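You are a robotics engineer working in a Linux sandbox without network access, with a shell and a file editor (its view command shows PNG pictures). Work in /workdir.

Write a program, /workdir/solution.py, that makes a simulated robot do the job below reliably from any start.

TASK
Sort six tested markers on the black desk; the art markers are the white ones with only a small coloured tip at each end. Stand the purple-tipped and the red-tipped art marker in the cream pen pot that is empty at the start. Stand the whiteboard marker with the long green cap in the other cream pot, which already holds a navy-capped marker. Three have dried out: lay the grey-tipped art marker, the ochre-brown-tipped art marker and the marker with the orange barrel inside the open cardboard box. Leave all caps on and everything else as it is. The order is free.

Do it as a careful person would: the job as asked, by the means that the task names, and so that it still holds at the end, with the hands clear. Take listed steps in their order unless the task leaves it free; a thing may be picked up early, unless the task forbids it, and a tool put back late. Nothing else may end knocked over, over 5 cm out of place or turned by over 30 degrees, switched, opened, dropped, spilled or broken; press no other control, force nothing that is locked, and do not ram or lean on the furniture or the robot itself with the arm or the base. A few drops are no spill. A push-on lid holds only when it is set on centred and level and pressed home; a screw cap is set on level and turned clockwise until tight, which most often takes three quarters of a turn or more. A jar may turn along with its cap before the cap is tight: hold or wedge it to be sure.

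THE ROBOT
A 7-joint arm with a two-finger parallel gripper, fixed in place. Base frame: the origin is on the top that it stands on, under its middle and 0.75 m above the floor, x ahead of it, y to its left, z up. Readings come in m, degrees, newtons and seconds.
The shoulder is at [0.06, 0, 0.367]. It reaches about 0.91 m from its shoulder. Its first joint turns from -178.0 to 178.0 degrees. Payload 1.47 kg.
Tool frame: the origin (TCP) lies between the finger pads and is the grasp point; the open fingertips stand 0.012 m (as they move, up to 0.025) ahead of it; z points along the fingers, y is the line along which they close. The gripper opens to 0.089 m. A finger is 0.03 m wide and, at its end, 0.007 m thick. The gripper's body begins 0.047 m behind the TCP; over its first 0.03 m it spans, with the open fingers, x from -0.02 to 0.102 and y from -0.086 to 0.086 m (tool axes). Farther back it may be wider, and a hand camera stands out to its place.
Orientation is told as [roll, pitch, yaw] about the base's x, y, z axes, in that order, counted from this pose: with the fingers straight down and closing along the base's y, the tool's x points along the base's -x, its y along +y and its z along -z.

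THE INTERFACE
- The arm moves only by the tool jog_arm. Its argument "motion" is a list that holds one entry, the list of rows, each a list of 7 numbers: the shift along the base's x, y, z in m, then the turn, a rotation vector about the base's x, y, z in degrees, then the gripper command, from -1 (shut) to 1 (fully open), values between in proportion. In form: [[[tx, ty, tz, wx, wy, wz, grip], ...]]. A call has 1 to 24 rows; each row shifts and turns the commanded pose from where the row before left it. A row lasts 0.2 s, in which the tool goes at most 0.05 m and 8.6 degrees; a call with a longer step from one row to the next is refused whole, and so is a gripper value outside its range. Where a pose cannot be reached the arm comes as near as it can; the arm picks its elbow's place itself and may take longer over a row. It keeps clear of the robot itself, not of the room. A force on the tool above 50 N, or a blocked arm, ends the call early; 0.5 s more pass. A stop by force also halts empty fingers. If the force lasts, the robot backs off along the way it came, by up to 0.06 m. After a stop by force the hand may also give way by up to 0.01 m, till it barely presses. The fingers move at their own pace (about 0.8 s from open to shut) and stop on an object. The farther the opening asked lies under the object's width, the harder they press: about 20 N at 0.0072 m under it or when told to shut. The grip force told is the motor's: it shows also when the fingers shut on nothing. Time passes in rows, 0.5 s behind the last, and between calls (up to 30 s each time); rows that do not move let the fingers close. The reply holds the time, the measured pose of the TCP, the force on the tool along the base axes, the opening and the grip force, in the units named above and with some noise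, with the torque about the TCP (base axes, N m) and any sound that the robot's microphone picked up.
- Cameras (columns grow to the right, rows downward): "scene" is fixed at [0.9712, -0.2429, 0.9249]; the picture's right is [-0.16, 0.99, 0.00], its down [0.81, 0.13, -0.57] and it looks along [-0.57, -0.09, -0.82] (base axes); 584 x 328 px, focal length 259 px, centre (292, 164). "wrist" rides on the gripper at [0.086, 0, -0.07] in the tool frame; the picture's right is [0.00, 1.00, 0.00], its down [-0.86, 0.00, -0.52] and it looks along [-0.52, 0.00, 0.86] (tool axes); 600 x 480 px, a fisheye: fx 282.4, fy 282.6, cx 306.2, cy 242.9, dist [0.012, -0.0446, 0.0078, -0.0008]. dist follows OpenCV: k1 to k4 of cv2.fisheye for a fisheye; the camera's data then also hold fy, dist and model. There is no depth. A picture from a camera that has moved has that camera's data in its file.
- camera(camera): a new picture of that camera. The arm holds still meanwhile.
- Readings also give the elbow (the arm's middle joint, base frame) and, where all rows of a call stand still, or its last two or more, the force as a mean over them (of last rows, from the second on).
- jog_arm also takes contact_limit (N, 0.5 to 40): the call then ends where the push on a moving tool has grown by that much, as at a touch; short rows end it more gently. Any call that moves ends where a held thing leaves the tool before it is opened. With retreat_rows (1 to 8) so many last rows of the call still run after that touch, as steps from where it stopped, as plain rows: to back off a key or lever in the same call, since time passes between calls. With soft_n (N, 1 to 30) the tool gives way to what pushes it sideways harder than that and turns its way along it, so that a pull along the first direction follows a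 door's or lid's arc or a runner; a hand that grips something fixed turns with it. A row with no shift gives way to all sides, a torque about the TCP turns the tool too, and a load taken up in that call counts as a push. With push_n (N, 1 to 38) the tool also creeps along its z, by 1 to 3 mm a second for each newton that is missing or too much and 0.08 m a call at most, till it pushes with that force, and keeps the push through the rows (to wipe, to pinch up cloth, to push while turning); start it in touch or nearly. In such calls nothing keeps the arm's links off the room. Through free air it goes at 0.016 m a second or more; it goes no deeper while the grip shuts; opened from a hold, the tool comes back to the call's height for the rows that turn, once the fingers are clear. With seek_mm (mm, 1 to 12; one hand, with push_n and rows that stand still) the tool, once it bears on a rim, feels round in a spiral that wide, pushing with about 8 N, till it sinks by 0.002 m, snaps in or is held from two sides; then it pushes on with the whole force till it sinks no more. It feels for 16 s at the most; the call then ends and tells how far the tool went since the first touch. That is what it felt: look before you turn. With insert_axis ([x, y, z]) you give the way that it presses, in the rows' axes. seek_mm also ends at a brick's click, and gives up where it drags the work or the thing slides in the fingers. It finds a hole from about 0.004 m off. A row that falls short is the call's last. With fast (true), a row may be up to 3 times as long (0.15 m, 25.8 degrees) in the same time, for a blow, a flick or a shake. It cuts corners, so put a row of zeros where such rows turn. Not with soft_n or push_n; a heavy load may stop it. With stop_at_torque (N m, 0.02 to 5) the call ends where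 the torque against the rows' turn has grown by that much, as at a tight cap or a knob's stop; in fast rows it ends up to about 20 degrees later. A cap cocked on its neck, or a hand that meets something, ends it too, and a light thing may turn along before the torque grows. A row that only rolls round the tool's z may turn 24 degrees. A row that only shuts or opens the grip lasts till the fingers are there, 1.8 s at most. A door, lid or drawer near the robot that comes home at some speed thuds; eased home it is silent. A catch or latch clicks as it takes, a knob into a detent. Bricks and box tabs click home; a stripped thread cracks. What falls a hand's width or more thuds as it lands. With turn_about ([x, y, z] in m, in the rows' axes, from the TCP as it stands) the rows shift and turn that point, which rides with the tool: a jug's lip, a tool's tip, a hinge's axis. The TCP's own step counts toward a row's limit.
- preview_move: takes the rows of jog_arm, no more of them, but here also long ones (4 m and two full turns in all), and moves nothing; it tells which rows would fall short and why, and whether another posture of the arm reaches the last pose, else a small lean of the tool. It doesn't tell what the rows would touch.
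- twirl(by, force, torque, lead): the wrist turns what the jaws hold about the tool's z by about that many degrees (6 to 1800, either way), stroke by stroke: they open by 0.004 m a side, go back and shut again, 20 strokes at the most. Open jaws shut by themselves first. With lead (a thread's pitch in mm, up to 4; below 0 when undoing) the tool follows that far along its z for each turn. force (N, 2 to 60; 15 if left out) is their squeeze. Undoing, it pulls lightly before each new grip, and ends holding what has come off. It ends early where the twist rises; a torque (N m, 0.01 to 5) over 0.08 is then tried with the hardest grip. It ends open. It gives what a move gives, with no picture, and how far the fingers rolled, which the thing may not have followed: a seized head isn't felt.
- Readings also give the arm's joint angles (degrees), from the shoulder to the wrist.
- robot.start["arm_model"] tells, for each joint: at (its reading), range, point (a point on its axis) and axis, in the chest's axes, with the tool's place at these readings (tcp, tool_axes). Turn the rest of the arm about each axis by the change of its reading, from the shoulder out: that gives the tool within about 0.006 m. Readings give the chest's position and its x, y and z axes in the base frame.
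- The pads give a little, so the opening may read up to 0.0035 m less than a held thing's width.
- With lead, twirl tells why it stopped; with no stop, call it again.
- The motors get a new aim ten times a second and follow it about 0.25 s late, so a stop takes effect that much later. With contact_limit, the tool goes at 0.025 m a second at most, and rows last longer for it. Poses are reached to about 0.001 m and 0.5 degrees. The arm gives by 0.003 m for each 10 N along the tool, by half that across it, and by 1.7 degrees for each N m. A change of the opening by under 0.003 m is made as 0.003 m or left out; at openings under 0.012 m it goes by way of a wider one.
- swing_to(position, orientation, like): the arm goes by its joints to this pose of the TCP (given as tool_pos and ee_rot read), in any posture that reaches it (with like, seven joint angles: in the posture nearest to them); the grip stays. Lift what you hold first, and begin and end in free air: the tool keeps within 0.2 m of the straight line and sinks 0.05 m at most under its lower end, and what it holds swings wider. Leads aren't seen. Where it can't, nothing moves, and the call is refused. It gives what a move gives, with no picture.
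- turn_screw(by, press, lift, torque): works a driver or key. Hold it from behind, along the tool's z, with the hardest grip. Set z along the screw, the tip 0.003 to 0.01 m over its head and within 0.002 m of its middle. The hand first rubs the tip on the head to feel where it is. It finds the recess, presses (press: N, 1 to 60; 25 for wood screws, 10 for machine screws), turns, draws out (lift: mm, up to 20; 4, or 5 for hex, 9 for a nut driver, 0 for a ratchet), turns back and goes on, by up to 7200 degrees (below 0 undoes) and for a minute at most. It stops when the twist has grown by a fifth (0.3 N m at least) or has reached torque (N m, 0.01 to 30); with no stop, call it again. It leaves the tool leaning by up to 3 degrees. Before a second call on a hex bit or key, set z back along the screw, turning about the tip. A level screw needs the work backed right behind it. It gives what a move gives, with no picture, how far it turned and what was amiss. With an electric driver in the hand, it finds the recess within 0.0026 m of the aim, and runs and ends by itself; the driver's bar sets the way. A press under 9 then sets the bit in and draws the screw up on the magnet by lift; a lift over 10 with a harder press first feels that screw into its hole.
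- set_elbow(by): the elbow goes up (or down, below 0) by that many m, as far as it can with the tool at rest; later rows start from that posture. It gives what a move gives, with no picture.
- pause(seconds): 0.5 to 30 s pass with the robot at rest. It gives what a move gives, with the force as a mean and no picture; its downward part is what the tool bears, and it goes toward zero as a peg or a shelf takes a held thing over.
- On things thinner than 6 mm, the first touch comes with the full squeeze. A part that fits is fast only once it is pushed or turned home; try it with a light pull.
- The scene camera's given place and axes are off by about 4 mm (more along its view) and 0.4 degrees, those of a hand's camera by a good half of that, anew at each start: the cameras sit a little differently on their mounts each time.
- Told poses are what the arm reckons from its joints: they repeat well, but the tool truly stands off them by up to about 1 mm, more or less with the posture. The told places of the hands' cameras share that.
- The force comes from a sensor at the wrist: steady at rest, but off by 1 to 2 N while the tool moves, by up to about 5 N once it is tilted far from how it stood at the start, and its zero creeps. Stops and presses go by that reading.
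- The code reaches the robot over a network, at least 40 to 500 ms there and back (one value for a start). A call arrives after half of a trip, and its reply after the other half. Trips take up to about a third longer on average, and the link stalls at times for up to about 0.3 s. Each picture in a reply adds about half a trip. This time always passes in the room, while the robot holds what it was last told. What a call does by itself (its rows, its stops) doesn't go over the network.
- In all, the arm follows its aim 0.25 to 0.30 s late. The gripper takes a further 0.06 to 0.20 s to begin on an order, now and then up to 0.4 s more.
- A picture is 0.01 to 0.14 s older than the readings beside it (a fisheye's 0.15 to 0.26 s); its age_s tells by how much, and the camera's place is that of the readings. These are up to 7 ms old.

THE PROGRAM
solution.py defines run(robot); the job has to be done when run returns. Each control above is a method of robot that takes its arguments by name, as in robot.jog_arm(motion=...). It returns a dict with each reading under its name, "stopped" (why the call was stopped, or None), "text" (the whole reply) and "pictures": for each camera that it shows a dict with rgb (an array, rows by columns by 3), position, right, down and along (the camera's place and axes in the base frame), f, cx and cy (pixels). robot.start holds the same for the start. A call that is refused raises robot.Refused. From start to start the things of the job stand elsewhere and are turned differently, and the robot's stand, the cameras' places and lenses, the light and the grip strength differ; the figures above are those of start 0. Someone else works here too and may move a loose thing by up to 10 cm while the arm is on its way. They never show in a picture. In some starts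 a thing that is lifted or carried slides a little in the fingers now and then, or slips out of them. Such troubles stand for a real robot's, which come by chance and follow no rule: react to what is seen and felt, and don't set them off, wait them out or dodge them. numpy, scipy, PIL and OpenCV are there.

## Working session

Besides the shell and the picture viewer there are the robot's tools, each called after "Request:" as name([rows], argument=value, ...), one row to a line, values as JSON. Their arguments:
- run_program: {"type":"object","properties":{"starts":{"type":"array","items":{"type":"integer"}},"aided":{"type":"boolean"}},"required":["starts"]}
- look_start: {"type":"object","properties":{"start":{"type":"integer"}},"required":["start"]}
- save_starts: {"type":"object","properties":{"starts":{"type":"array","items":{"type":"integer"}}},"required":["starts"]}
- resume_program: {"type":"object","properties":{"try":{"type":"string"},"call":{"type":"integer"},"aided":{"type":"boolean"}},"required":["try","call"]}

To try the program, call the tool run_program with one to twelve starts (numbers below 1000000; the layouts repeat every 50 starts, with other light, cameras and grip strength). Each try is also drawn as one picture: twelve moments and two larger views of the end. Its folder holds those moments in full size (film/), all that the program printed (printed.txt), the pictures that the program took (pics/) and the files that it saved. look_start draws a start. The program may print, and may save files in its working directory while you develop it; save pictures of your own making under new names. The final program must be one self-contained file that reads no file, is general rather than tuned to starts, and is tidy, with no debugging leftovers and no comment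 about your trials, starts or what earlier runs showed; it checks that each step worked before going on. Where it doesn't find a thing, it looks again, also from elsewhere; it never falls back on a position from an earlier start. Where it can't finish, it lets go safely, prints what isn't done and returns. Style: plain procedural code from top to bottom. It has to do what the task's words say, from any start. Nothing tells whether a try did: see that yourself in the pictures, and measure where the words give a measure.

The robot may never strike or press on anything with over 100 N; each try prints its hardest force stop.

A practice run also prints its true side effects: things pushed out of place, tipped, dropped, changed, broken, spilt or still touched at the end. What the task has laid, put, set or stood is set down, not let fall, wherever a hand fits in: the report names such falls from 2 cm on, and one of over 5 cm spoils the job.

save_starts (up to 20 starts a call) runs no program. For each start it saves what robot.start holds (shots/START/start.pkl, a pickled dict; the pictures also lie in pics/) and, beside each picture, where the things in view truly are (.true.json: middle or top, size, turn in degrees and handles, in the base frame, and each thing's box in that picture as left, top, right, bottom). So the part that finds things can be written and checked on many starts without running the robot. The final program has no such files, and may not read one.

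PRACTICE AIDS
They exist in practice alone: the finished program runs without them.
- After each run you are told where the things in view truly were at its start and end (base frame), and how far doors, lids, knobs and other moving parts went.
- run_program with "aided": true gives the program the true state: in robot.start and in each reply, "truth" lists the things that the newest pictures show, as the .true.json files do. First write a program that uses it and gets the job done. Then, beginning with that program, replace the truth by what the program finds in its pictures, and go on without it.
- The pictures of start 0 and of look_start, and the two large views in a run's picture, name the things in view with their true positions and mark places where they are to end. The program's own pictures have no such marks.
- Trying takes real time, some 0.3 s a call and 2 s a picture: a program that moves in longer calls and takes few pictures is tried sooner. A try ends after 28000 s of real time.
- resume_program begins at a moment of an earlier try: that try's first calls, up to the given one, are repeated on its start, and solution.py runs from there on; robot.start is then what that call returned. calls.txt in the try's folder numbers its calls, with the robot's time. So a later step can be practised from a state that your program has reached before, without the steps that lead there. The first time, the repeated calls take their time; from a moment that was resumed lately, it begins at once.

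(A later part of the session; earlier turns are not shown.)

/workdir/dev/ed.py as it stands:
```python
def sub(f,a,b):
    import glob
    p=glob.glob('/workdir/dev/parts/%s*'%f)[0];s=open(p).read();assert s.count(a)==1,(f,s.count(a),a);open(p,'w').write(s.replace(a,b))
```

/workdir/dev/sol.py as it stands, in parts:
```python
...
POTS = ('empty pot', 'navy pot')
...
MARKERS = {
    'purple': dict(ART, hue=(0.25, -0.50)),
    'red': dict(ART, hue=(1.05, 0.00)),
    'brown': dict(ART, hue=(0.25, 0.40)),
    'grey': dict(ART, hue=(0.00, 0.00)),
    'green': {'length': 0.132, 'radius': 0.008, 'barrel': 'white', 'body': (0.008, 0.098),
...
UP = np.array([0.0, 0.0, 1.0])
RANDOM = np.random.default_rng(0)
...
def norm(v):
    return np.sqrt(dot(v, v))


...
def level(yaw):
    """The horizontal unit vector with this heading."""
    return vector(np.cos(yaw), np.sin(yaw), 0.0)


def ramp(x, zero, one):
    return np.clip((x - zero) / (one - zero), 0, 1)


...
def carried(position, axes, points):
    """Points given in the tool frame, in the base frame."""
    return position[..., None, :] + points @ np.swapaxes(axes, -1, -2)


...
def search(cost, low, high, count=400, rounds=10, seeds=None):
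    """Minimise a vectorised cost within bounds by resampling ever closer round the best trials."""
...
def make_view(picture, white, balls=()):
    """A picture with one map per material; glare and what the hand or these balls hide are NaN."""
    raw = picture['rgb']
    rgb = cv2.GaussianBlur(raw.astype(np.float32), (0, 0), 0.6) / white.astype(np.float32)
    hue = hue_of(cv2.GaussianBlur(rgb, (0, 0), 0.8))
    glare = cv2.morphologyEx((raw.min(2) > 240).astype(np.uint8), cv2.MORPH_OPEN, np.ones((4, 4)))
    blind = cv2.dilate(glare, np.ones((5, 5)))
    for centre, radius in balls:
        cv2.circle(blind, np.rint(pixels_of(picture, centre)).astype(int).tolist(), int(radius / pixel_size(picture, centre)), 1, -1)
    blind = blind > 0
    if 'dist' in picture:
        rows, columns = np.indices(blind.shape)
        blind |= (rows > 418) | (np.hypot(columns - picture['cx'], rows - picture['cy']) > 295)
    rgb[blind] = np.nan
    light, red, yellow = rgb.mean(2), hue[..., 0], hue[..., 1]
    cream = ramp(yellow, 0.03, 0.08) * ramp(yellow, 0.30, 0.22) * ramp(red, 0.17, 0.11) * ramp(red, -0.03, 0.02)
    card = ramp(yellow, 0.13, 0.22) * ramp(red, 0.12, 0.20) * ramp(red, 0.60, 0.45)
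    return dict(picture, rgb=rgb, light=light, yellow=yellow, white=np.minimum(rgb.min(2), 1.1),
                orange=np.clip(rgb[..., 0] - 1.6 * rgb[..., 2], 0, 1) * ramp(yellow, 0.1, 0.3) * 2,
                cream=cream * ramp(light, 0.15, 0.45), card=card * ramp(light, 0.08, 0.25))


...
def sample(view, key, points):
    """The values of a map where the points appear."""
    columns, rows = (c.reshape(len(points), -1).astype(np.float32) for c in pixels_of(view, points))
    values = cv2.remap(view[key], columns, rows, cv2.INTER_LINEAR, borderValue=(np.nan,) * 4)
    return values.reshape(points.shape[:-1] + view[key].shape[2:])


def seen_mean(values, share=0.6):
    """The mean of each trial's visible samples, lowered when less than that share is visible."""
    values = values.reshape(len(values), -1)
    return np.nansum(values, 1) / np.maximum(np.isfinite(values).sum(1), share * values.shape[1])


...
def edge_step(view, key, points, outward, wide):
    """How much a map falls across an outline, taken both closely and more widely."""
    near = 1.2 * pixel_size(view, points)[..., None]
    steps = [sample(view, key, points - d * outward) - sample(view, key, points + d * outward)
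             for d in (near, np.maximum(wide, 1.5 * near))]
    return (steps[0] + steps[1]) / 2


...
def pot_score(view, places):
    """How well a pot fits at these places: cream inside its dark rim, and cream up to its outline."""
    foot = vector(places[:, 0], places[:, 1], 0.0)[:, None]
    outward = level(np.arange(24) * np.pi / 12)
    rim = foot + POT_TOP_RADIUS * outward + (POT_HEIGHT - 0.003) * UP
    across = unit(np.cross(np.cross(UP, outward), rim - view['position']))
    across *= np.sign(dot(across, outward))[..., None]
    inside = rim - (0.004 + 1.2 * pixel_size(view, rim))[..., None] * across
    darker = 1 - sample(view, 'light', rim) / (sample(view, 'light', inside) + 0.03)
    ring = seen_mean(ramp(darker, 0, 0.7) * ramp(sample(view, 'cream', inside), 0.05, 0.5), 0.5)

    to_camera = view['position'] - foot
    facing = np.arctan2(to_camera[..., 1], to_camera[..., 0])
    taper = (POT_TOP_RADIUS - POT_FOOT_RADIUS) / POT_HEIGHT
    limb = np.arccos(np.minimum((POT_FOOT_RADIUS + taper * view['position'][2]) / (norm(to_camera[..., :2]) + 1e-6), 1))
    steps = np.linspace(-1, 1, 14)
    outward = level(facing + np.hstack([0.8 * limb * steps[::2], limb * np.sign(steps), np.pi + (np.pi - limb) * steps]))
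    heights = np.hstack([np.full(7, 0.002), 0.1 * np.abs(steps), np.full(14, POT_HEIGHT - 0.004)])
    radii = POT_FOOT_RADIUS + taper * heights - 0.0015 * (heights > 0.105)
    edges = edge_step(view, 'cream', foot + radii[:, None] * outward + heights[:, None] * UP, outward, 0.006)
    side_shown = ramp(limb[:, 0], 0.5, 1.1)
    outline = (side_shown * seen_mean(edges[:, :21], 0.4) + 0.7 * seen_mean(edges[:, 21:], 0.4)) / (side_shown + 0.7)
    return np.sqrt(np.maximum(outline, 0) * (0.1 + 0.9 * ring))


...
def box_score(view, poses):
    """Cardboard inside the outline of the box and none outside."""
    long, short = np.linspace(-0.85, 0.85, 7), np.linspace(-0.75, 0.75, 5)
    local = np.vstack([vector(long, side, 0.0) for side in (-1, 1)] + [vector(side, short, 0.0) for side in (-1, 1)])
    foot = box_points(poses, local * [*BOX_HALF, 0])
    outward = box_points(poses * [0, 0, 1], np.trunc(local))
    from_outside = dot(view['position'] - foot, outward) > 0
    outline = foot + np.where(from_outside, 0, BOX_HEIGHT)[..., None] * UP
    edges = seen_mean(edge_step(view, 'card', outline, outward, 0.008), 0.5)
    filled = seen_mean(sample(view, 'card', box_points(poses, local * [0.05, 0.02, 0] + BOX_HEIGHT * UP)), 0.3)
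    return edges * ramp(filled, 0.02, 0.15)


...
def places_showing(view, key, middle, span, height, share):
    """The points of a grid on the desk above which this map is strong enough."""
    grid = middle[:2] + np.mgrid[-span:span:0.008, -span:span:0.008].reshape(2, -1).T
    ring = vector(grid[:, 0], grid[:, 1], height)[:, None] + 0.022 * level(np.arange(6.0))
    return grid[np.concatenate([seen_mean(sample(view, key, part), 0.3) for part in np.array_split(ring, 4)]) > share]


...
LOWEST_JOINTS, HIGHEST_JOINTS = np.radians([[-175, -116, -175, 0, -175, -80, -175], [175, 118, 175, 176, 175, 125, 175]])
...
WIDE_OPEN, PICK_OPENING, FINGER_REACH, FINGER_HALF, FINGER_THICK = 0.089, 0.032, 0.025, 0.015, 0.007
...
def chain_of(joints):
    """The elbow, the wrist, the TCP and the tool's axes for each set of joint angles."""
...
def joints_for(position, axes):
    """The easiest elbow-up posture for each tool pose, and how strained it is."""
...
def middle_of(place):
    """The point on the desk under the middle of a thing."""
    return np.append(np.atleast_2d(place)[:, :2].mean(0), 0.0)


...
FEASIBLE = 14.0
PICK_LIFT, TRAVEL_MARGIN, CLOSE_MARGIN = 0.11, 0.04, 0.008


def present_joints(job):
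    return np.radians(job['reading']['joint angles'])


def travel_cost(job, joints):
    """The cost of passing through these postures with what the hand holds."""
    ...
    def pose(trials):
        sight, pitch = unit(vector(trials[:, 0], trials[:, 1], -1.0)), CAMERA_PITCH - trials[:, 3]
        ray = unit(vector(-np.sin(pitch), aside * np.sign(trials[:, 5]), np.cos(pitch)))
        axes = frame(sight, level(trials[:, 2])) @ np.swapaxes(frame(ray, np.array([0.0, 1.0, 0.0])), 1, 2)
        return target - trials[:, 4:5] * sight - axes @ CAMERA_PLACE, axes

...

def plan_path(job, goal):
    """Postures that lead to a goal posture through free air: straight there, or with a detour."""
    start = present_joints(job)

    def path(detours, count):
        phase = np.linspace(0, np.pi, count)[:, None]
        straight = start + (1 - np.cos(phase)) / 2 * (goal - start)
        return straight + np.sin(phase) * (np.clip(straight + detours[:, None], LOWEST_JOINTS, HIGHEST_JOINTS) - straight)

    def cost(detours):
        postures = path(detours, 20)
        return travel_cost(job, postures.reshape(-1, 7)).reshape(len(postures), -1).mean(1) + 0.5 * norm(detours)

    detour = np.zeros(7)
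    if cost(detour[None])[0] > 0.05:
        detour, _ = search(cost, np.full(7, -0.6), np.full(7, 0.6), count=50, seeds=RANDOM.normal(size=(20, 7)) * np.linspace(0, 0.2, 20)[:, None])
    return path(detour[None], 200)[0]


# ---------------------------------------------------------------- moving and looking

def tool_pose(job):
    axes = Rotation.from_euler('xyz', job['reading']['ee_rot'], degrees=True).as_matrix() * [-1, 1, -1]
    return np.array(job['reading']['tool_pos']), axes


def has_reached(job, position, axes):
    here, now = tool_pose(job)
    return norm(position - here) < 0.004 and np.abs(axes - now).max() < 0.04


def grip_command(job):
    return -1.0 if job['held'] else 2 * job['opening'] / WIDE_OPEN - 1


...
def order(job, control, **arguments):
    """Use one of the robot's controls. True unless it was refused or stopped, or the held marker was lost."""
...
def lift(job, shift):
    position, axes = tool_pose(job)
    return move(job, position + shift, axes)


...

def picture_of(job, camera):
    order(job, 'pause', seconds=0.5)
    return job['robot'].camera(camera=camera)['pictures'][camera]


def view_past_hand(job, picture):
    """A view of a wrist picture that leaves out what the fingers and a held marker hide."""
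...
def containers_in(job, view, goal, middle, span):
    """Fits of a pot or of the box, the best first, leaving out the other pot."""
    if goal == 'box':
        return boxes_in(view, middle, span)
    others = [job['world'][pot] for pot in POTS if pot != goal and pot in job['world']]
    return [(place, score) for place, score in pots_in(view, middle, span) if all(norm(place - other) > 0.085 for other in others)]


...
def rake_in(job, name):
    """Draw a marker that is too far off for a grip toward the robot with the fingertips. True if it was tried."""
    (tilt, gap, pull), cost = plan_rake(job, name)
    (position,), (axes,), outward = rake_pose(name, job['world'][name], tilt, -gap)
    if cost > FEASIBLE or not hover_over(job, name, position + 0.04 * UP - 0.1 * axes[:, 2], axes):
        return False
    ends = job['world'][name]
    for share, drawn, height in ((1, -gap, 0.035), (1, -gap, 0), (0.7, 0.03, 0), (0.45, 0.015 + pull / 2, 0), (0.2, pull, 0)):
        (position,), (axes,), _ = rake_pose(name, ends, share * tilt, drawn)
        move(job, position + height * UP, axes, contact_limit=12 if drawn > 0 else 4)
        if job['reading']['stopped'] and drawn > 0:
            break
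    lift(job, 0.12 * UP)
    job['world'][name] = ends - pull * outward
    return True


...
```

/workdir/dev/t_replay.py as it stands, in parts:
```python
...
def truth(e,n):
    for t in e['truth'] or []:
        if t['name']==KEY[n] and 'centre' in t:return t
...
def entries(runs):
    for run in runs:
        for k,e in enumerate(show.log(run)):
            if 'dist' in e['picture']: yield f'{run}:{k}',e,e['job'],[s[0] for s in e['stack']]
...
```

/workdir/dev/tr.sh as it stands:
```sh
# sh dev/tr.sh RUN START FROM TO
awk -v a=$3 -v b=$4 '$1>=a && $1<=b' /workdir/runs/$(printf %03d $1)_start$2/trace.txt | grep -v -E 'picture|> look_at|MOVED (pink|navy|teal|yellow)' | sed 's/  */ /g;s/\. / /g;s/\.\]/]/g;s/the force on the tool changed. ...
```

```bash
cd /workdir && sh dev/tr.sh 11 88 20 75 | grep -v -E "note_|plan_"; sh dev/tr.sh 11 53 9 14 | grep -v -E "note_|plan_";  sh dev/tr.sh 11 53 32 48 | grep -v -E "note_|plan_"; sh dev/tr.sh 11 63 5 10 | grep -v -E "note_|plan_"; grep PREVIEW runs/011_start88/trace.txt | head -1 | cut -c1-500
```

```text
 20 30.1 < find_markers True 
 20 30.1 > sort_marker orange
 20 30.1 > pick_up orange
 20 30.1 > hover_over orange
 21 30.1 jog [ 0.519 -0.301 0.265] [-48 30 28 90 -30 79 136] w 0.0324 F [-0.1 0.3 0.1] 
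 23 35.5 jog [ 0.466 -0.264 0.192] [-82 30 52 112 -20 60 28] w 0.0324 F [ 0.1 -0.2 0 ] 
 24 39.6 jog [ 0.37 -0.283 0.14 ] [-126 46 73 137 -43 40 -65] w 0.0324 F [ 0.3 0.4 -0.1] 
 25 43.2 REFUSED swing_to it found no way there; nothing moved
 27 44.7 < hover_over orange True 
 28 44.7 jog [ 0.37 -0.281 0.069] [-115 50 58 134 -51 32 -64] w 0.0324 F [0 0.4 0 ] 
 29 46.8 jog [ 0.371 -0.281 0.029] [-109 54 50 132 -57 28 -60] w 0.0324 F [ 0.2 0.6 -0.4] 
 30 49.2 jog [ 0.371 -0.281 0.029] [-109 54 50 132 -57 27 -60] w 0.0156 F [ 0.1 0.5 -0.4] 
 31 50.6 jog [ 0.369 -0.281 0.141] [-126 46 74 137 -43 40 -66] w 0.0156 F [ 0.1 0 -0.6] 
 31 52.4 < pick_up orange True 
 31 52.4 > put_down box
 33 52.4 jog [ 0.108 -0.26 0.231] [-175 100 113 149 -64 111 -87] w 0.0156 F [ 0.3 0 -0.1] 
 34 57.5 REFUSED swing_to it found no way there; nothing moved
 36 59.2 > lower_onto box
 37 59.2 PREVIEW would fall short: row 9 (row 9: joint 1, 2 at its end (1 is at the shoulder); short by 0.028 m and 5.0 degrees; another posture of th
 38 59.2 REFUSED swing_to it found no way there; nothing moved
 38 59.2 < lower_onto box False 
 40 59.2 jog [ 0.203 -0.067 0.288] [-89 33 90 137 -24 117 -77] w 0.0156 F [-0.5 0.3 0 ] 
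 41 66.2 jog [ 0.139 -0.291 0.22 ] [-163 62 100 136 -48 92 -76] w 0.0156 F [0.1 0.3 0.1] 
 42 69.6 REFUSED swing_to it found no way there; nothing moved
 44 71.3 > lower_onto box
 45 71.3 PREVIEW would fall short: row 9 (row 9: joint 1, 2 at its end (1 is at the shoulder); short by 0.015 m and 5.0 degrees; another posture of th
 46 71.3 REFUSED swing_to it found no way there; nothing moved
 46 71.3 < lower_onto box False 
 48 71.3 jog [ 0.164 -0.221 0.227] [-165 84 116 156 -61 102 -97] w 0.0156 F [ 0.3 0.2 -0.1] 
 49 79.6 REFUSED swing_to it found no way there; nothing moved
 51 81.1 > lower_onto box
 52 81.1 PREVIEW would fall short: row 7 (row 7: joint 1, 2 at its end (1 is at the shoulder); short by 0.023 m and 4.0 degrees; another posture of th
 53 81.1 REFUSED swing_to it found no way there; nothing moved
 53 81.1 < lower_onto box False 
 54 81.1 PREVIEW would fall short: row 11 (row 11: joint 1, 2 at its end (1 is at the shoulder); short by 0.041 m and 13.0 degrees; another posture of
 55 81.1 REFUSED swing_to it found no way there; nothing moved
 57 86.0 > lower_onto box
 58 86.0 PREVIEW would fall short: row 10 (row 10: joint 1, 2 at its end (1 is at the shoulder); short by 0.024 m and 4.0 degrees; another posture of 
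 59 86.0 REFUSED swing_to it found no way there; nothing moved
 59 86.0 < lower_onto box False 
 61 86.0 jog [ 0.203 -0.251 0.224] [-143 75 107 140 -60 107 -86] w 0.0156 F [-0.2 -0.2 -0.1] 
 62 94.6 REFUSED swing_to it found no way there; nothing moved
 64 96.1 > lower_onto box
 65 96.1 PREVIEW would fall short: row 9 (row 9: joint 1 at its end (1 is at the shoulder); short by 0.022 m and 5.0 degrees; another posture of the a
 66 96.1 REFUSED swing_to it found no way there; nothing moved
 66 96.1 < lower_onto box False 
 66 96.1 < put_down box False 
 66 96.1 > put_back
 66 96.1 > lower_onto desk
 68 96.1 REFUSED jog_arm row 17 steps farther than a row can; nothing moved
 68 96.1 < lower_onto desk False 
 68 96.1 > lower_onto desk
 70 96.1 REFUSED jog_arm row 19 steps farther than a row can; nothing moved
 70 96.1 < lower_onto desk False 
 70 96.1 > lower_onto desk
 72 96.1 REFUSED jog_arm row 19 steps farther than a row can; nothing moved
 72 96.1 < lower_onto desk False 
 73 96.1 jog [ 0.202 -0.251 0.083] [-140 80 83 144 -81 96 -84] w 0.0156 F [-0.3 0.7 0.3] STOP stopped in row 16: 
 74 111.7 MOVED orange permanent marker [0.195, -0.235, 0.06] [0.264, -0.254, 0.008] -2.0 156.0 90
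 74 111.7 jog [ 0.202 -0.251 0.084] [-140 80 83 144 -81 96 -84] w 0.0316 F [-0.2 0.7 0.2] 
 75 112.9 MOVED orange permanent marker [0.264, -0.254, 0.008] [0.286, -0.264, 0.008] 156.0 -24.0 90
 75 112.9 jog [ 0.202 -0.251 0.225] [-144 74 107 140 -60 107 -87] w 0.0316 F [-0.2 0.5 0.3] 
 75 115.0 < put_back None 
 75 115.0 < sort_marker orange False 
 75 115.0 > find_again orange
 75 115.0 > find_markers
 10 9.2 jog [0.664 0.164 0.285] [-145 -47 129 74 64 91 45] w 0.0887 F [-1.1 -0.2 1.1] 
 11 14.0 jog [0.835 0.217 0.24 ] [-142 -73 120 44 59 58 0] w 0.0887 F [0 0.6 0.3] 
 12 18.9 REFUSED swing_to it found no way there; nothing moved
 14 20.3 < standing_in navy ([[0.914, 0.255, 0.006], [0.86, 0.22, 0.132]], -0.000) 
 32 57.4 jog [0.559 0.044 0.032] [-48 55 43 116 -17 29 -90] w 0.0155 F [-1 -0.3 1.3] 
 33 58.7 jog [0.557 0.044 0.14 ] [-57 42 56 120 -10 39 -90] w 0.0155 F [-0.7 -0.6 0.8] 
 33 60.4 < pick_up orange True 
 33 60.4 > put_down box
 35 60.4 jog [0.322 0.099 0.213] [ -91 31 111 146 -24 68 -138] w 0.0155 F [ 0.2 -0.3 -0.2] 
 36 65.5 REFUSED swing_to it found no way there; nothing moved
 38 66.8 > lower_onto box
 40 66.8 jog [0.231 0.047 0.133] [-114 22 108 164 -10 52 -116] w 0.0155 F [-0.4 -0.4 0.5] 
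 41 71.8 REFUSED swing_to it found no way there; nothing moved
 43 73.2 < still_in_line box True 
 44 73.2 jog [0.23 0.047 0.103] [ -94 14 89 165 -2 44 -124] w 0.0155 F [-0.4 -0.4 0.5] 
 46 76.9 < still_in_line box True 
 47 76.9 jog [0.233 0.05 0.099] [ -86 14 82 164 -2 43 -124] w 0.0155 F [-0.5 -0.5 0.4] 
 48 78.6 jog [0.232 0.05 0.037] [ -54 29 43 160 -22 31 -112] w 0.0155 F [-0.4 -0.8 0.3] 
 6 2.7 jog [0.634 0.075 0.507] [-107 -25 89 89 49 77 68] w 0.0888 F [ 0.1 0 -0.3] 
 7 8.2 jog [0.729 0.355 0.165] [-120 -72 123 61 51 51 22] w 0.0888 F [ 0.3 -1 0.3] 
 8 11.7 REFUSED swing_to it found no way there; nothing moved
 37  59.2     PREVIEW would fall short: row 9 (row 9: joint 1, 2 at its end (1 is at the shoulder); short by 0.028 m and 5.0 degrees; another posture of the arm reaches the last pose)
```

```bash
cd /workdir && cat dev/exp1.py; ls runs | tail -16 | head -4; cat runs/010*/printed.txt | cut -c1-200 | head -70; grep -h " swing \[" runs/011*/trace.txt | cut -c1-140 | head -20
```

```text
np.set_printoptions(precision=0, suppress=True, linewidth=200)
def run(robot):
    F=open('trace.txt','w')
    job = {'robot': robot, 'reading': robot.start,'held':None,'opening':WIDE_OPEN}
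    def sw(q):
        q=np.radians(q);_,_,p,a=chain_of(q[None]);t=job['reading']['clock']
        r=job['reading'];swing(job,p[0],a[0],q)
        print('  swing',np.degrees(q),'->',np.array(job['reading']['joint angles']),'REFUSED' if r is job['reading'] else '','z %.2f'%p[0,2],'%.1fs'%(job['reading']['clock']-t),file=F)
    def jogpath(A,G,parts,elbow=False):
        qs=np.radians(np.linspace(A,G,201));_,_,P,T=chain_of(qs)
        steps=np.abs(rows_through(job,P,T));prog=np.cumsum(np.maximum(norm(steps[:,:3])/0.035,norm(steps[:,3:6])/7))
        stops=np.searchsorted(prog,np.linspace(0,prog[-1],int(prog[-1])+2)[1:])
        for part in np.array_split(stops,parts):
            jog(job,rows_through(job,P[part],T[part]))
            print('  jog',len(part),np.degrees(qs[part[-1]]),'->',np.array(job['reading']['joint angles']),'%.3f'%norm(tool_pose(job)[0]-P[part[-1]]),file=F)
            if elbow:
                job['reading']=robot.set_elbow(by=0.2);print('     elbow',np.array(job['reading']['joint angles']),file=F)
    A=np.array([13,20,-8,119,32,44,-110.]);W=np.array([-125,46,123,162,-30,62,-115.])
    _,_,p,a=chain_of(np.radians(W)[None]);G=np.degrees(joints_for(p,a)[0][0]);print('G',G,file=F)
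    sw([20,10,0,110,0,60,-60]);sw(A)
    print('jog whole',file=F);jogpath(A,G,1)
    for k in range(2):job['reading']=robot.set_elbow(by=0.3);print('     elbow',np.array(job['reading']['joint angles']),job['reading']['text'][:100],file=F)
    sw(G);sw([20,10,0,110,0,60,-60]);sw(A)
    print('jog parts',file=F);jogpath(A,G,5)
    sw([20,10,0,110,0,60,-60]);sw(A)
    print('jog parts elbow',file=F);jogpath(A,G,4,True)
    sw([20,10,0,110,0,60,-60]);sw(A)
    print('swing whole',file=F);sw(G)
    for z in (0.18,0.15,0.13,0.11):
        q=np.degrees(joints_for(p*[1,1,0]+[-0.05,0,z],a)[0][0]);sw(q)
    sw([20,10,0,110,0,60,-60])
    for q in ([20,10,0,110,0,60,170],[20,10,0,110,0,60,-170],[-30,-20,0,160,0,60,170],[-30,-20,0,160,0,60,-170],[20,50,0,60,0,60,0]):sw(q)
    F.close()
009_start4
009_start5
009_start6
010_start3
 28  39.9     swing [0.455 0.082 0.14 ] [ 13.  11.   4. 138. -27.  39. 128.] w 0.0317  
 54  88.7     swing [0.286 0.079 0.15 ] [ -17.   -5.   29.  154.   14.   55. -160.] w 0.0887  
 37  61.4     swing [ 0.32  -0.06   0.202] [-32. -12.  20. 149.   3.  62. 161.] w 0.0155  
 68 117.7     swing [0.841 0.149 0.315] [ 10.  56.  -0.  45.   7.  55. -75.] w 0.0148  
218 412.4     swing [ 0.312 -0.018  0.212] [-22. -10.  10. 148.  12.  69. 149.] w 0.0148  
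 67  92.1     swing [0.797 0.137 0.317] [  4.  44.   7.  64.   5.  52. -87.] w 0.0147  
 28  37.2     swing [0.459 0.071 0.14 ] [ 30.  13. -11. 136. -27.  42. 132.] w 0.0321  
 22  34.2    swing [0.491 0.263 0.269] [ 30.  18.   8. 104. -16.  70. 136.] w 0.0888  
124 196.3     swing [0.421 0.209 0.141] [  20.    9.    2.  144.   67.   30. -127.] w 0.0317  
197 336.2     swing [0.308 0.087 0.318] [-12.   8.  13. 120.  19. 110.  16.] w 0.0149  
 25  35.5     swing [0.586 0.253 0.141] [ 37.  47.  -4.  80. -20.  70. 132.] w 0.0323  
121 183.9     swing [0.422 0.159 0.141] [ -13.   12.   20.  145.   69.   42. -143.] w 0.0323  
157 248.8     swing [0.356 0.057 0.311] [  22.  -10.   -9.  128.   -3.   87. -120.] w 0.0148  
 29  40.4     swing [0.564 0.062 0.139] [ -3.  23.   8. 121.   9.  35. -93.] w 0.0319  
194 345.2     swing [0.352 0.076 0.318] [  45.  -13.  -24.  129.  -10.   87. -128.] w 0.0147  
 80 124.0     swing [ 0.404 -0.333  0.264] [ -74.   26.   35.   96.   -9.   83. -160.] w 0.0888  
```

```bash
cd /workdir && cat runs/010_start3/trace.txt | cut -c1-170; grep -B2 " swing \[" runs/011_start64/trace.txt runs/011_start86/trace.txt runs/011_start74/trace.txt -h | cut -c1-140 | head -30
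```

```text
G [  73.   35.  -90.  141. -135.  -64.  -15.]
  swing [ 20.  10.   0. 110.   0.  60. -60.] -> [ 21.  10.  -2. 110.   1.  60. -60.]  z 0.30 2.4s
  swing [  13.   20.   -8.  119.   32.   44. -110.] -> [  13.   20.   -8.  119.   32.   44. -110.]  z 0.18 2.0s
jog whole
  jog 21 [  73.   35.  -90.  141. -135.  -64.  -15.] -> [-125.   47.  123.  162.  -31.   62. -114.] 0.002
     elbow [-155.   30.  156.  164.   -3.   55. -137.] clock: 11.6
tool_pos: [0.2903, 0.0415, 0.206]
ee_rot: [0.4, 14.3, -35.8]
wrist_force: [0.0, 0.0, 0.1
     elbow [-166.   28.  168.  164.    4.   55. -143.] clock: 12.9
tool_pos: [0.2903, 0.0414, 0.2059]
ee_rot: [0.5, 14.3, -35.8]
wrist_force: [-0.2, 0.2, 0
  swing [  73.   35.  -90.  141. -135.  -64.  -15.] -> [  72.   34.  -89.  141. -136.  -64.  -14.]  z 0.21 6.6s
  swing [ 20.  10.   0. 110.   0.  60. -60.] -> [ 24.  10.  -5. 110.   1.  60. -60.]  z 0.30 3.6s
  swing [  13.   20.   -8.  119.   32.   44. -110.] -> [  13.   20.   -8.  119.   32.   44. -110.]  z 0.18 2.1s
jog parts
  jog 5 [ 26.  23. -25. 124.  -3.  21. -90.] -> [ 26.  23. -26. 124.  -2.  21. -91.] 0.001
  jog 4 [ 39.  27. -44. 129. -42.  -4. -68.] -> [ 44.  28. -46. 131. -23.  -5. -84.] 0.000
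  jog 4 [ 54.  31. -64. 134. -83. -30. -45.] -> [ 18.  13. -21. 144. -46. -12. -90.] 0.000
  jog 4 [  64.   33.  -78.  138. -111.  -49.  -29.] -> [-104.   24.  101.  159.  -40.   19. -112.] 0.001
  jog 4 [  73.   35.  -90.  141. -135.  -64.  -15.] -> [-125.   47.  122.  162.  -31.   62. -114.] 0.001
  swing [ 20.  10.   0. 110.   0.  60. -60.] -> [ 20.  10.  -0. 110.   0.  60. -60.]  z 0.30 4.1s
  swing [  13.   20.   -8.  119.   32.   44. -110.] -> [  13.   20.   -8.  119.   32.   44. -110.]  z 0.18 2.0s
jog parts elbow
  jog 6 [ 29.  24. -30. 125. -12.  15. -85.] -> [ 32.  25. -32. 125. -10.  15. -86.] 0.001
     elbow [ 19.  22. -20. 124. -25.  17. -75.]
  jog 5 [ 47.  29. -54. 132. -62. -17. -56.] -> [ 45.  27. -51. 134. -55. -16. -65.] 0.001
     elbow [ 43.  25. -47. 136. -43. -15. -76.]
  jog 5 [  62.   33.  -75.  137. -105.  -45.  -32.] -> [ -93.   18.   90.  156.  -41.   11. -110.] 0.001
     elbow [-105.    8.  112.  159.    9.    7. -147.]
  jog 5 [  73.   35.  -90.  141. -135.  -64.  -15.] -> [-140.   35.  139.  163.  -15.   56. -128.] 0.001
     elbow [-157.   30.  158.  163.   -2.   55. -138.]
  swing [ 20.  10.   0. 110.   0.  60. -60.] -> [ 20.  10.   0. 110.  -0.  60. -60.]  z 0.30 4.5s
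  swing [  13.   20.   -8.  119.   32.   44. -110.] -> [  13.   20.   -8.  119.   32.   44. -110.]  z 0.18 2.1s
swing whole
  swing [  73.   35.  -90.  141. -135.  -64.  -15.] -> [  73.   34.  -89.  141. -136.  -63.  -14.]  z 0.21 4.3s
  swing [-100.  -29.   86.  152. -138.  -55.  -15.] -> [-100.  -29.   86.  152. -138.  -55.  -15.]  z 0.18 4.4s
  swing [  69.   26.  -82.  153. -136.  -48.  -17.] -> [  68.   25.  -81.  153. -136.  -47.  -16.]  z 0.15 4.3s
  swing [  59.   24.  -71.  153. -135.  -43.  -17.] -> [  58.   24.  -70.  153. -136.  -42.  -16.]  z 0.13 1.3s
  swing [  47.   24.  -59.  153. -134.  -38.  -18.] -> [  46.   24.  -57.  152. -134.  -38.  -18.]  z 0.11 1.3s
  swing [ 20.  10.   0. 110.   0.  60. -60.] -> [ 25.  10.  -5. 110.   1.  60. -61.]  z 0.30 3.8s
  swing [ 20.  10.   0. 110.   0.  60. 170.] -> [ 23.  10.  -4. 110.   1.  60. 169.]  z 0.30 5.5s
  swing [  20.   10.    0.  110.    0.   60. -170.] -> [  19.   10.    1.  110.    0.   60. -170.]  z 0.30 7.7s
  swing [-30. -20.   0. 160.   0.  60. 170.] -> [-31. -20.   1. 160.   1.  60. 169.]  z 0.19 7.6s
  swing [ -30.  -20.    0.  160.    0.   60. -170.] -> [ -26.  -20.   -4.  160.   -2.   60. -169.]  z 0.19 7.6s
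  swing [20. 50.  0. 60.  0. 60.  0.] -> [20. 50. -1. 60.  1. 60. -0.]  z 0.24 4.3s
 23  27.9     jog [0.561 0.157 0.202] [ 67.  47. -61.  96.  32.  75. -13.] w 0.0323 F [-0.4 -0.3 -0.1]  
 24  31.8     jog [0.586 0.253 0.141] [ 76.  76. -73.  78.  45.  80.  96.] w 0.0323 F [-0.8 -0.5 -0.1]  
 25  35.5     swing [0.586 0.253 0.141] [ 37.  47.  -4.  80. -20.  70. 132.] w 0.0323  
--
118 176.4     jog [0.806 0.162 0.165] [ -1.  63.  21.  56.  -8.  48. -37.] w 0.0323 F [0.7 0.6 0. ]  
120 180.5     jog [0.421 0.16  0.14 ] [-73.  44.  72. 151.   4.  17. -98.] w 0.0323 F [1.7 1.  0.1]  
121 183.9     swing [0.422 0.159 0.141] [ -13.   12.   20.  145.   69.   42. -143.] w 0.0323  
--
191 340.3    > look_at
193 340.3     jog [0.352 0.075 0.319] [ -13.  -14.   30.  130.   -1.   86. -138.] w 0.0147 F [-0.2 -0.2 -0.2]  
194 345.2     swing [0.352 0.076 0.318] [  45.  -13.  -24.  129.  -10.   87. -128.] w 0.0147  
--
155 239.1     jog [0.472 0.167 0.267] [ -5.  29.  46.  98. -33.  96.  22.] w 0.0148 F [-1.   0.5 -0.9]  
156 244.8     jog [0.356 0.057 0.311] [ -43.  -16.   51.  128.    7.   87. -132.] w 0.0148 F [-0.1  0.4 -1.4]  
157 248.8     swing [0.356 0.057 0.311] [  22.  -10.   -9.  128.   -3.   87. -120.] w 0.0148  
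```

```bash
cd /workdir && python - <<'E'
import sys;sys.path.insert(0,'dev')
from ed import sub
sub('1',"card=card * ramp(light, 0.08, 0.25))","card=card * ramp(light, 0.07, 0.18))")
sub('1',"""    edges = seen_mean(edge_step(view, 'card', outline, outward, 0.008), 0.5)
""","""    edges = seen_mean(edge_step(view, 'card', outline, outward, 0.005), 0.5)
    beyond = seen_mean(np.hstack([sample(view, 'card', outline + off * outward) for off in (0.01, 0.018)]), 0.3)
""")
sub('1',"    return edges * ramp(filled, 0.02, 0.15)","    return (edges - beyond) * ramp(filled, 0.02, 0.15)")
sub('2',"+ 0.022 * level(np.arange(6.0))","+ np.linspace(0.015, 0.038, 8)[:, None] * level(2.4 * np.arange(8))")
sub('1',"- 0.0015 * (heights > 0.105)","- RIM_IN * (heights > 0.105)")
s=open('dev/parts/4_plan.py').read()
a=s.index('def plan_path(')
s=s[:a]+'''def plan_path(job, goal):
    """Postures, each near the last, that lead to a goal posture through free air: straight there, or with a detour."""
    start = present_joints(job)

    def path(detours, legs):
        shares = np.linspace(0, 1, legs + 1)[1:, None]
        aside = ramp(np.minimum(shares, 1 - shares), 0, 0.2) * detours[:, None]
        return np.clip(start + shares * (goal - start) + aside, LOWEST_JOINTS, HIGHEST_JOINTS)

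    def cost(detours):
        postures = path(detours, 25)
        return travel_cost(job, postures.reshape(-1, 7)).reshape(len(postures), -1).mean(1) + 0.3 * norm(detours)

    straight = np.zeros((1, 7))
    if (directly := cost(straight)[0]) > 0.1:
        seeds = RANDOM.normal(size=(20, 7)) * np.linspace(0, 0.2, 20)[:, None]
        detour, value = search(cost, np.full(7, -0.6), np.full(7, 0.6), count=50, seeds=seeds)
        if value < directly - 0.05:
            return path(detour[None], 5)[0]
    return path(straight, int((np.abs(goal - start) / LONGEST_SWING).max()) + 1)[0]


'''
open('dev/parts/4_plan.py','w').write(s)
sub('4',"PICK_LIFT, TRAVEL_MARGIN, CLOSE_MARGIN = 0.11, 0.04, 0.008\n","PICK_LIFT, TRAVEL_MARGIN, CLOSE_MARGIN = 0.125, 0.04, 0.008\nLONGEST_SWING = np.radians([40, 40, 40, 40, 70, 70, 90])\n")
s=open('dev/parts/5_move.py').read()
a=s.index('def grip_command(');b=s.index('def picture_of(')
s=s[:a]+'''def take_reading(job, reading):
    """Keep a reply. False if the call was stopped or the held marker has left the fingers, which is then taken to lie under them."""
    job['reading'], name = reading, job['held']
    if name and abs(reading['gripper_width'] - 2 * MARKERS[name]['radius'] + 0.001) > 0.004:
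        job['world'][name] = job['world'][name] + middle_of(carried(*tool_pose(job), job['in hand'])) - middle_of(job['world'][name])
        job['held'], job['opening'] = None, max(reading['gripper_width'], PICK_OPENING)
        return False
    return not reading['stopped']


def jog(job, step, count=1, **options):
    """Make a step (a shift and a turn in degrees) in so many rows, with the grip as it is meant to be."""
    grip = -1.0 if job['held'] else min(2 * job['opening'] / WIDE_OPEN - 1, 1.0)
    row = np.append(step / count, grip).tolist()
    return take_reading(job, job['robot'].jog_arm(motion=[[row] * count], **options))


def move(job, position, axes, **options):
    """Take the tool straight to a nearby pose. True if it got there."""
    here, now = tool_pose(job)
    shift, turn = position - here, Rotation.from_matrix(axes @ now.T).as_rotvec(degrees=True)
    count = int(np.clip(np.ceil(max(norm(shift) / (0.005 if options else 0.025), norm(turn) / 5)), 2, 24))
    return jog(job, np.append(shift, turn), count, **options) and has_reached(job, position, axes)


def open_to(job, opening):
    job['held'], job['opening'] = None, opening
    if abs(job['reading']['gripper_width'] - opening) > 0.003:
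        jog(job, np.zeros(6))


def shut_on(job, name):
    """Shut the fingers on a marker. True if they stop at its width."""
    position, axes = tool_pose(job)
    job['in hand'] = (job['world'][name] - position) @ axes * [1, 0, 1]
    job['held'], job['opening'] = name, 2 * MARKERS[name]['radius']
    jog(job, np.zeros(6))
    return bool(job['held'])


def swing(job, joints):
    """Move by the joints to a nearby posture, or else straight to its tool pose. True unless that went wrong."""
    _, _, (position,), (axes,) = chain_of(joints[None])
    orientation = Rotation.from_matrix(axes * [-1, 1, -1]).as_euler('xyz', degrees=True)
    try:
        return take_reading(job, job['robot'].swing_to(position=position.tolist(), orientation=orientation.tolist(),
                                                       like=np.degrees(joints).tolist()))
    except job['robot'].Refused:
        return move(job, position, axes)


def travel(job, position, axes):
    """Take the tool through free air to a pose. True if it got there."""
    goal = joints_for(position[None], axes[None])[0][0]
    return all(swing(job, joints) for joints in plan_path(job, goal)) and has_reached(job, position, axes)


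'''+s[b:]
open('dev/parts/5_move.py','w').write(s)
sub('5',"    order(job, 'pause', seconds=0.5)\n","    take_reading(job, job['robot'].pause(seconds=0.5))\n")
sub('7',"    lift(job, 0.12 * UP)\n","    position, axes = tool_pose(job)\n    move(job, position + PICK_LIFT * UP, axes)\n")
E
sed -i 's/^UP = np/RIM_IN = 0.0015\nUP = np/' dev/parts/0_head.py; sh dev/build.sh
cat > dev/t_pot2.py <<'E'
from t_replay import *
import sol,data
from multiprocessing import Pool
np.set_printoptions(precision=2)
CFG=[0.0015,0.003,0.004,0.005]
def one(run):
    out=[]
    for tag,e,job,st in entries([run]):
        gs=[s[-1] for s in e['stack'] if s[-1] in POTS]
        if not gs or st[-1] not in('look_at','still_in_line') or 'find_markers' in st:continue
        g=gs[-1];t=truth(e,g)
        if not t:continue
        v=view_past_hand(job,e['picture']);row=[]
        for c in CFG:
            sol.RIM_IN=c;f=containers_in(job,v,g,job['world'][g],0.14);d=[1e3*norm(p-t['centre'][:2]) for p,s in f];k=np.argmin(d)
            row.append([d[k],f[k][1],max([s for j,(p,s) in enumerate(f) if j!=k]+[0]),1e3*norm(f[k][0]-job['world'][g])])
        out.append((tag,(st[-1],bool(job['held']),job['reading']['tool_pos'][2]>0.27 and st[-1]!='look_at'),row))
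    return out
if __name__=='__main__':
    R=sum(Pool(2).map(one,sys.argv[1:]),[])
    for kind in sorted({r[1] for r in R}):
        A=np.array([r[2] for r in R if r[1]==kind]);print(kind,len(A))
        for k,c in enumerate(CFG):print('  ',c,'err',np.percentile(A[:,k,0],[50,90,100]),'shift',np.percentile(A[:,k,3],[90,100]),'score',np.percentile(A[:,k,1],[0,5,50]),'ghost',np.percentile(A[:,k,2],[50,100]))
E
time OMP_NUM_THREADS=1 python dev/t_pot2.py 11.50 11.51 11.53 11.54 11.55 11.57 11.63 11.64 11.74 11.75 11.86 11.88 9.4 9.6 9.27 9.32 2>&1 | grep -v Warn | tail -24
```

```text
('look_at', False, False) 53
   0.0015 err [1.93 3.83 5.61] shift [ 6.21 12.15] score [0.43 0.44 0.66] ghost [0.  0.2]
   0.003 err [2.91 5.52 8.98] shift [ 6.77 14.95] score [0.35 0.36 0.52] ghost [0.   0.23]
   0.004 err [3.19 5.93 9.23] shift [ 6.07 14.83] score [0.3  0.33 0.44] ghost [0.   0.22]
   0.005 err [3.75 6.21 9.79] shift [ 6.16 14.8 ] score [0.23 0.26 0.36] ghost [0.   0.18]
('look_at', True, False) 48
   0.0015 err [1.9  3.91 6.04] shift [4.64 5.68] score [0.51 0.53 0.71] ghost [0.   0.27]
   0.003 err [2.92 5.7  6.6 ] shift [5.51 6.18] score [0.42 0.46 0.56] ghost [0.   0.27]
   0.004 err [3.44 7.   9.12] shift [6.49 8.53] score [0.37 0.4  0.49] ghost [0.   0.26]
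   0.005 err [ 4.72  7.2  11.15] shift [6.6  9.86] score [0.32 0.34 0.42] ghost [0.   0.26]
('still_in_line', True, False) 48
   0.0015 err [2.92 5.85 9.03] shift [5.91 8.39] score [0.48 0.53 0.64] ghost [0.27 0.44]
   0.003 err [3.35 6.01 9.12] shift [6.12 8.47] score [0.45 0.47 0.61] ghost [0.26 0.42]
   0.004 err [3.08 5.93 8.8 ] shift [5.47 8.32] score [0.44 0.47 0.59] ghost [0.24 0.42]
   0.005 err [3.07 5.85 8.79] shift [5.98 8.29] score [0.4  0.46 0.57] ghost [0.23 0.41]
('still_in_line', True, True) 48
   0.0015 err [3.1  5.25 8.49] shift [5.27 7.03] score [0.29 0.4  0.56] ghost [0.   0.39]
   0.003 err [3.72 5.79 7.85] shift [6.23 8.1 ] score [0.29 0.37 0.52] ghost [0.   0.41]
   0.004 err [4.22 7.66 9.1 ] shift [7.5  9.22] score [0.28 0.38 0.5 ] ghost [0.   0.42]
   0.005 err [3.92 7.85 9.84] shift [8.01 9.77] score [0.27 0.34 0.48] ghost [0.   0.37]
real	0m22.410s
user	0m42.733s
sys	0m0.609s
```

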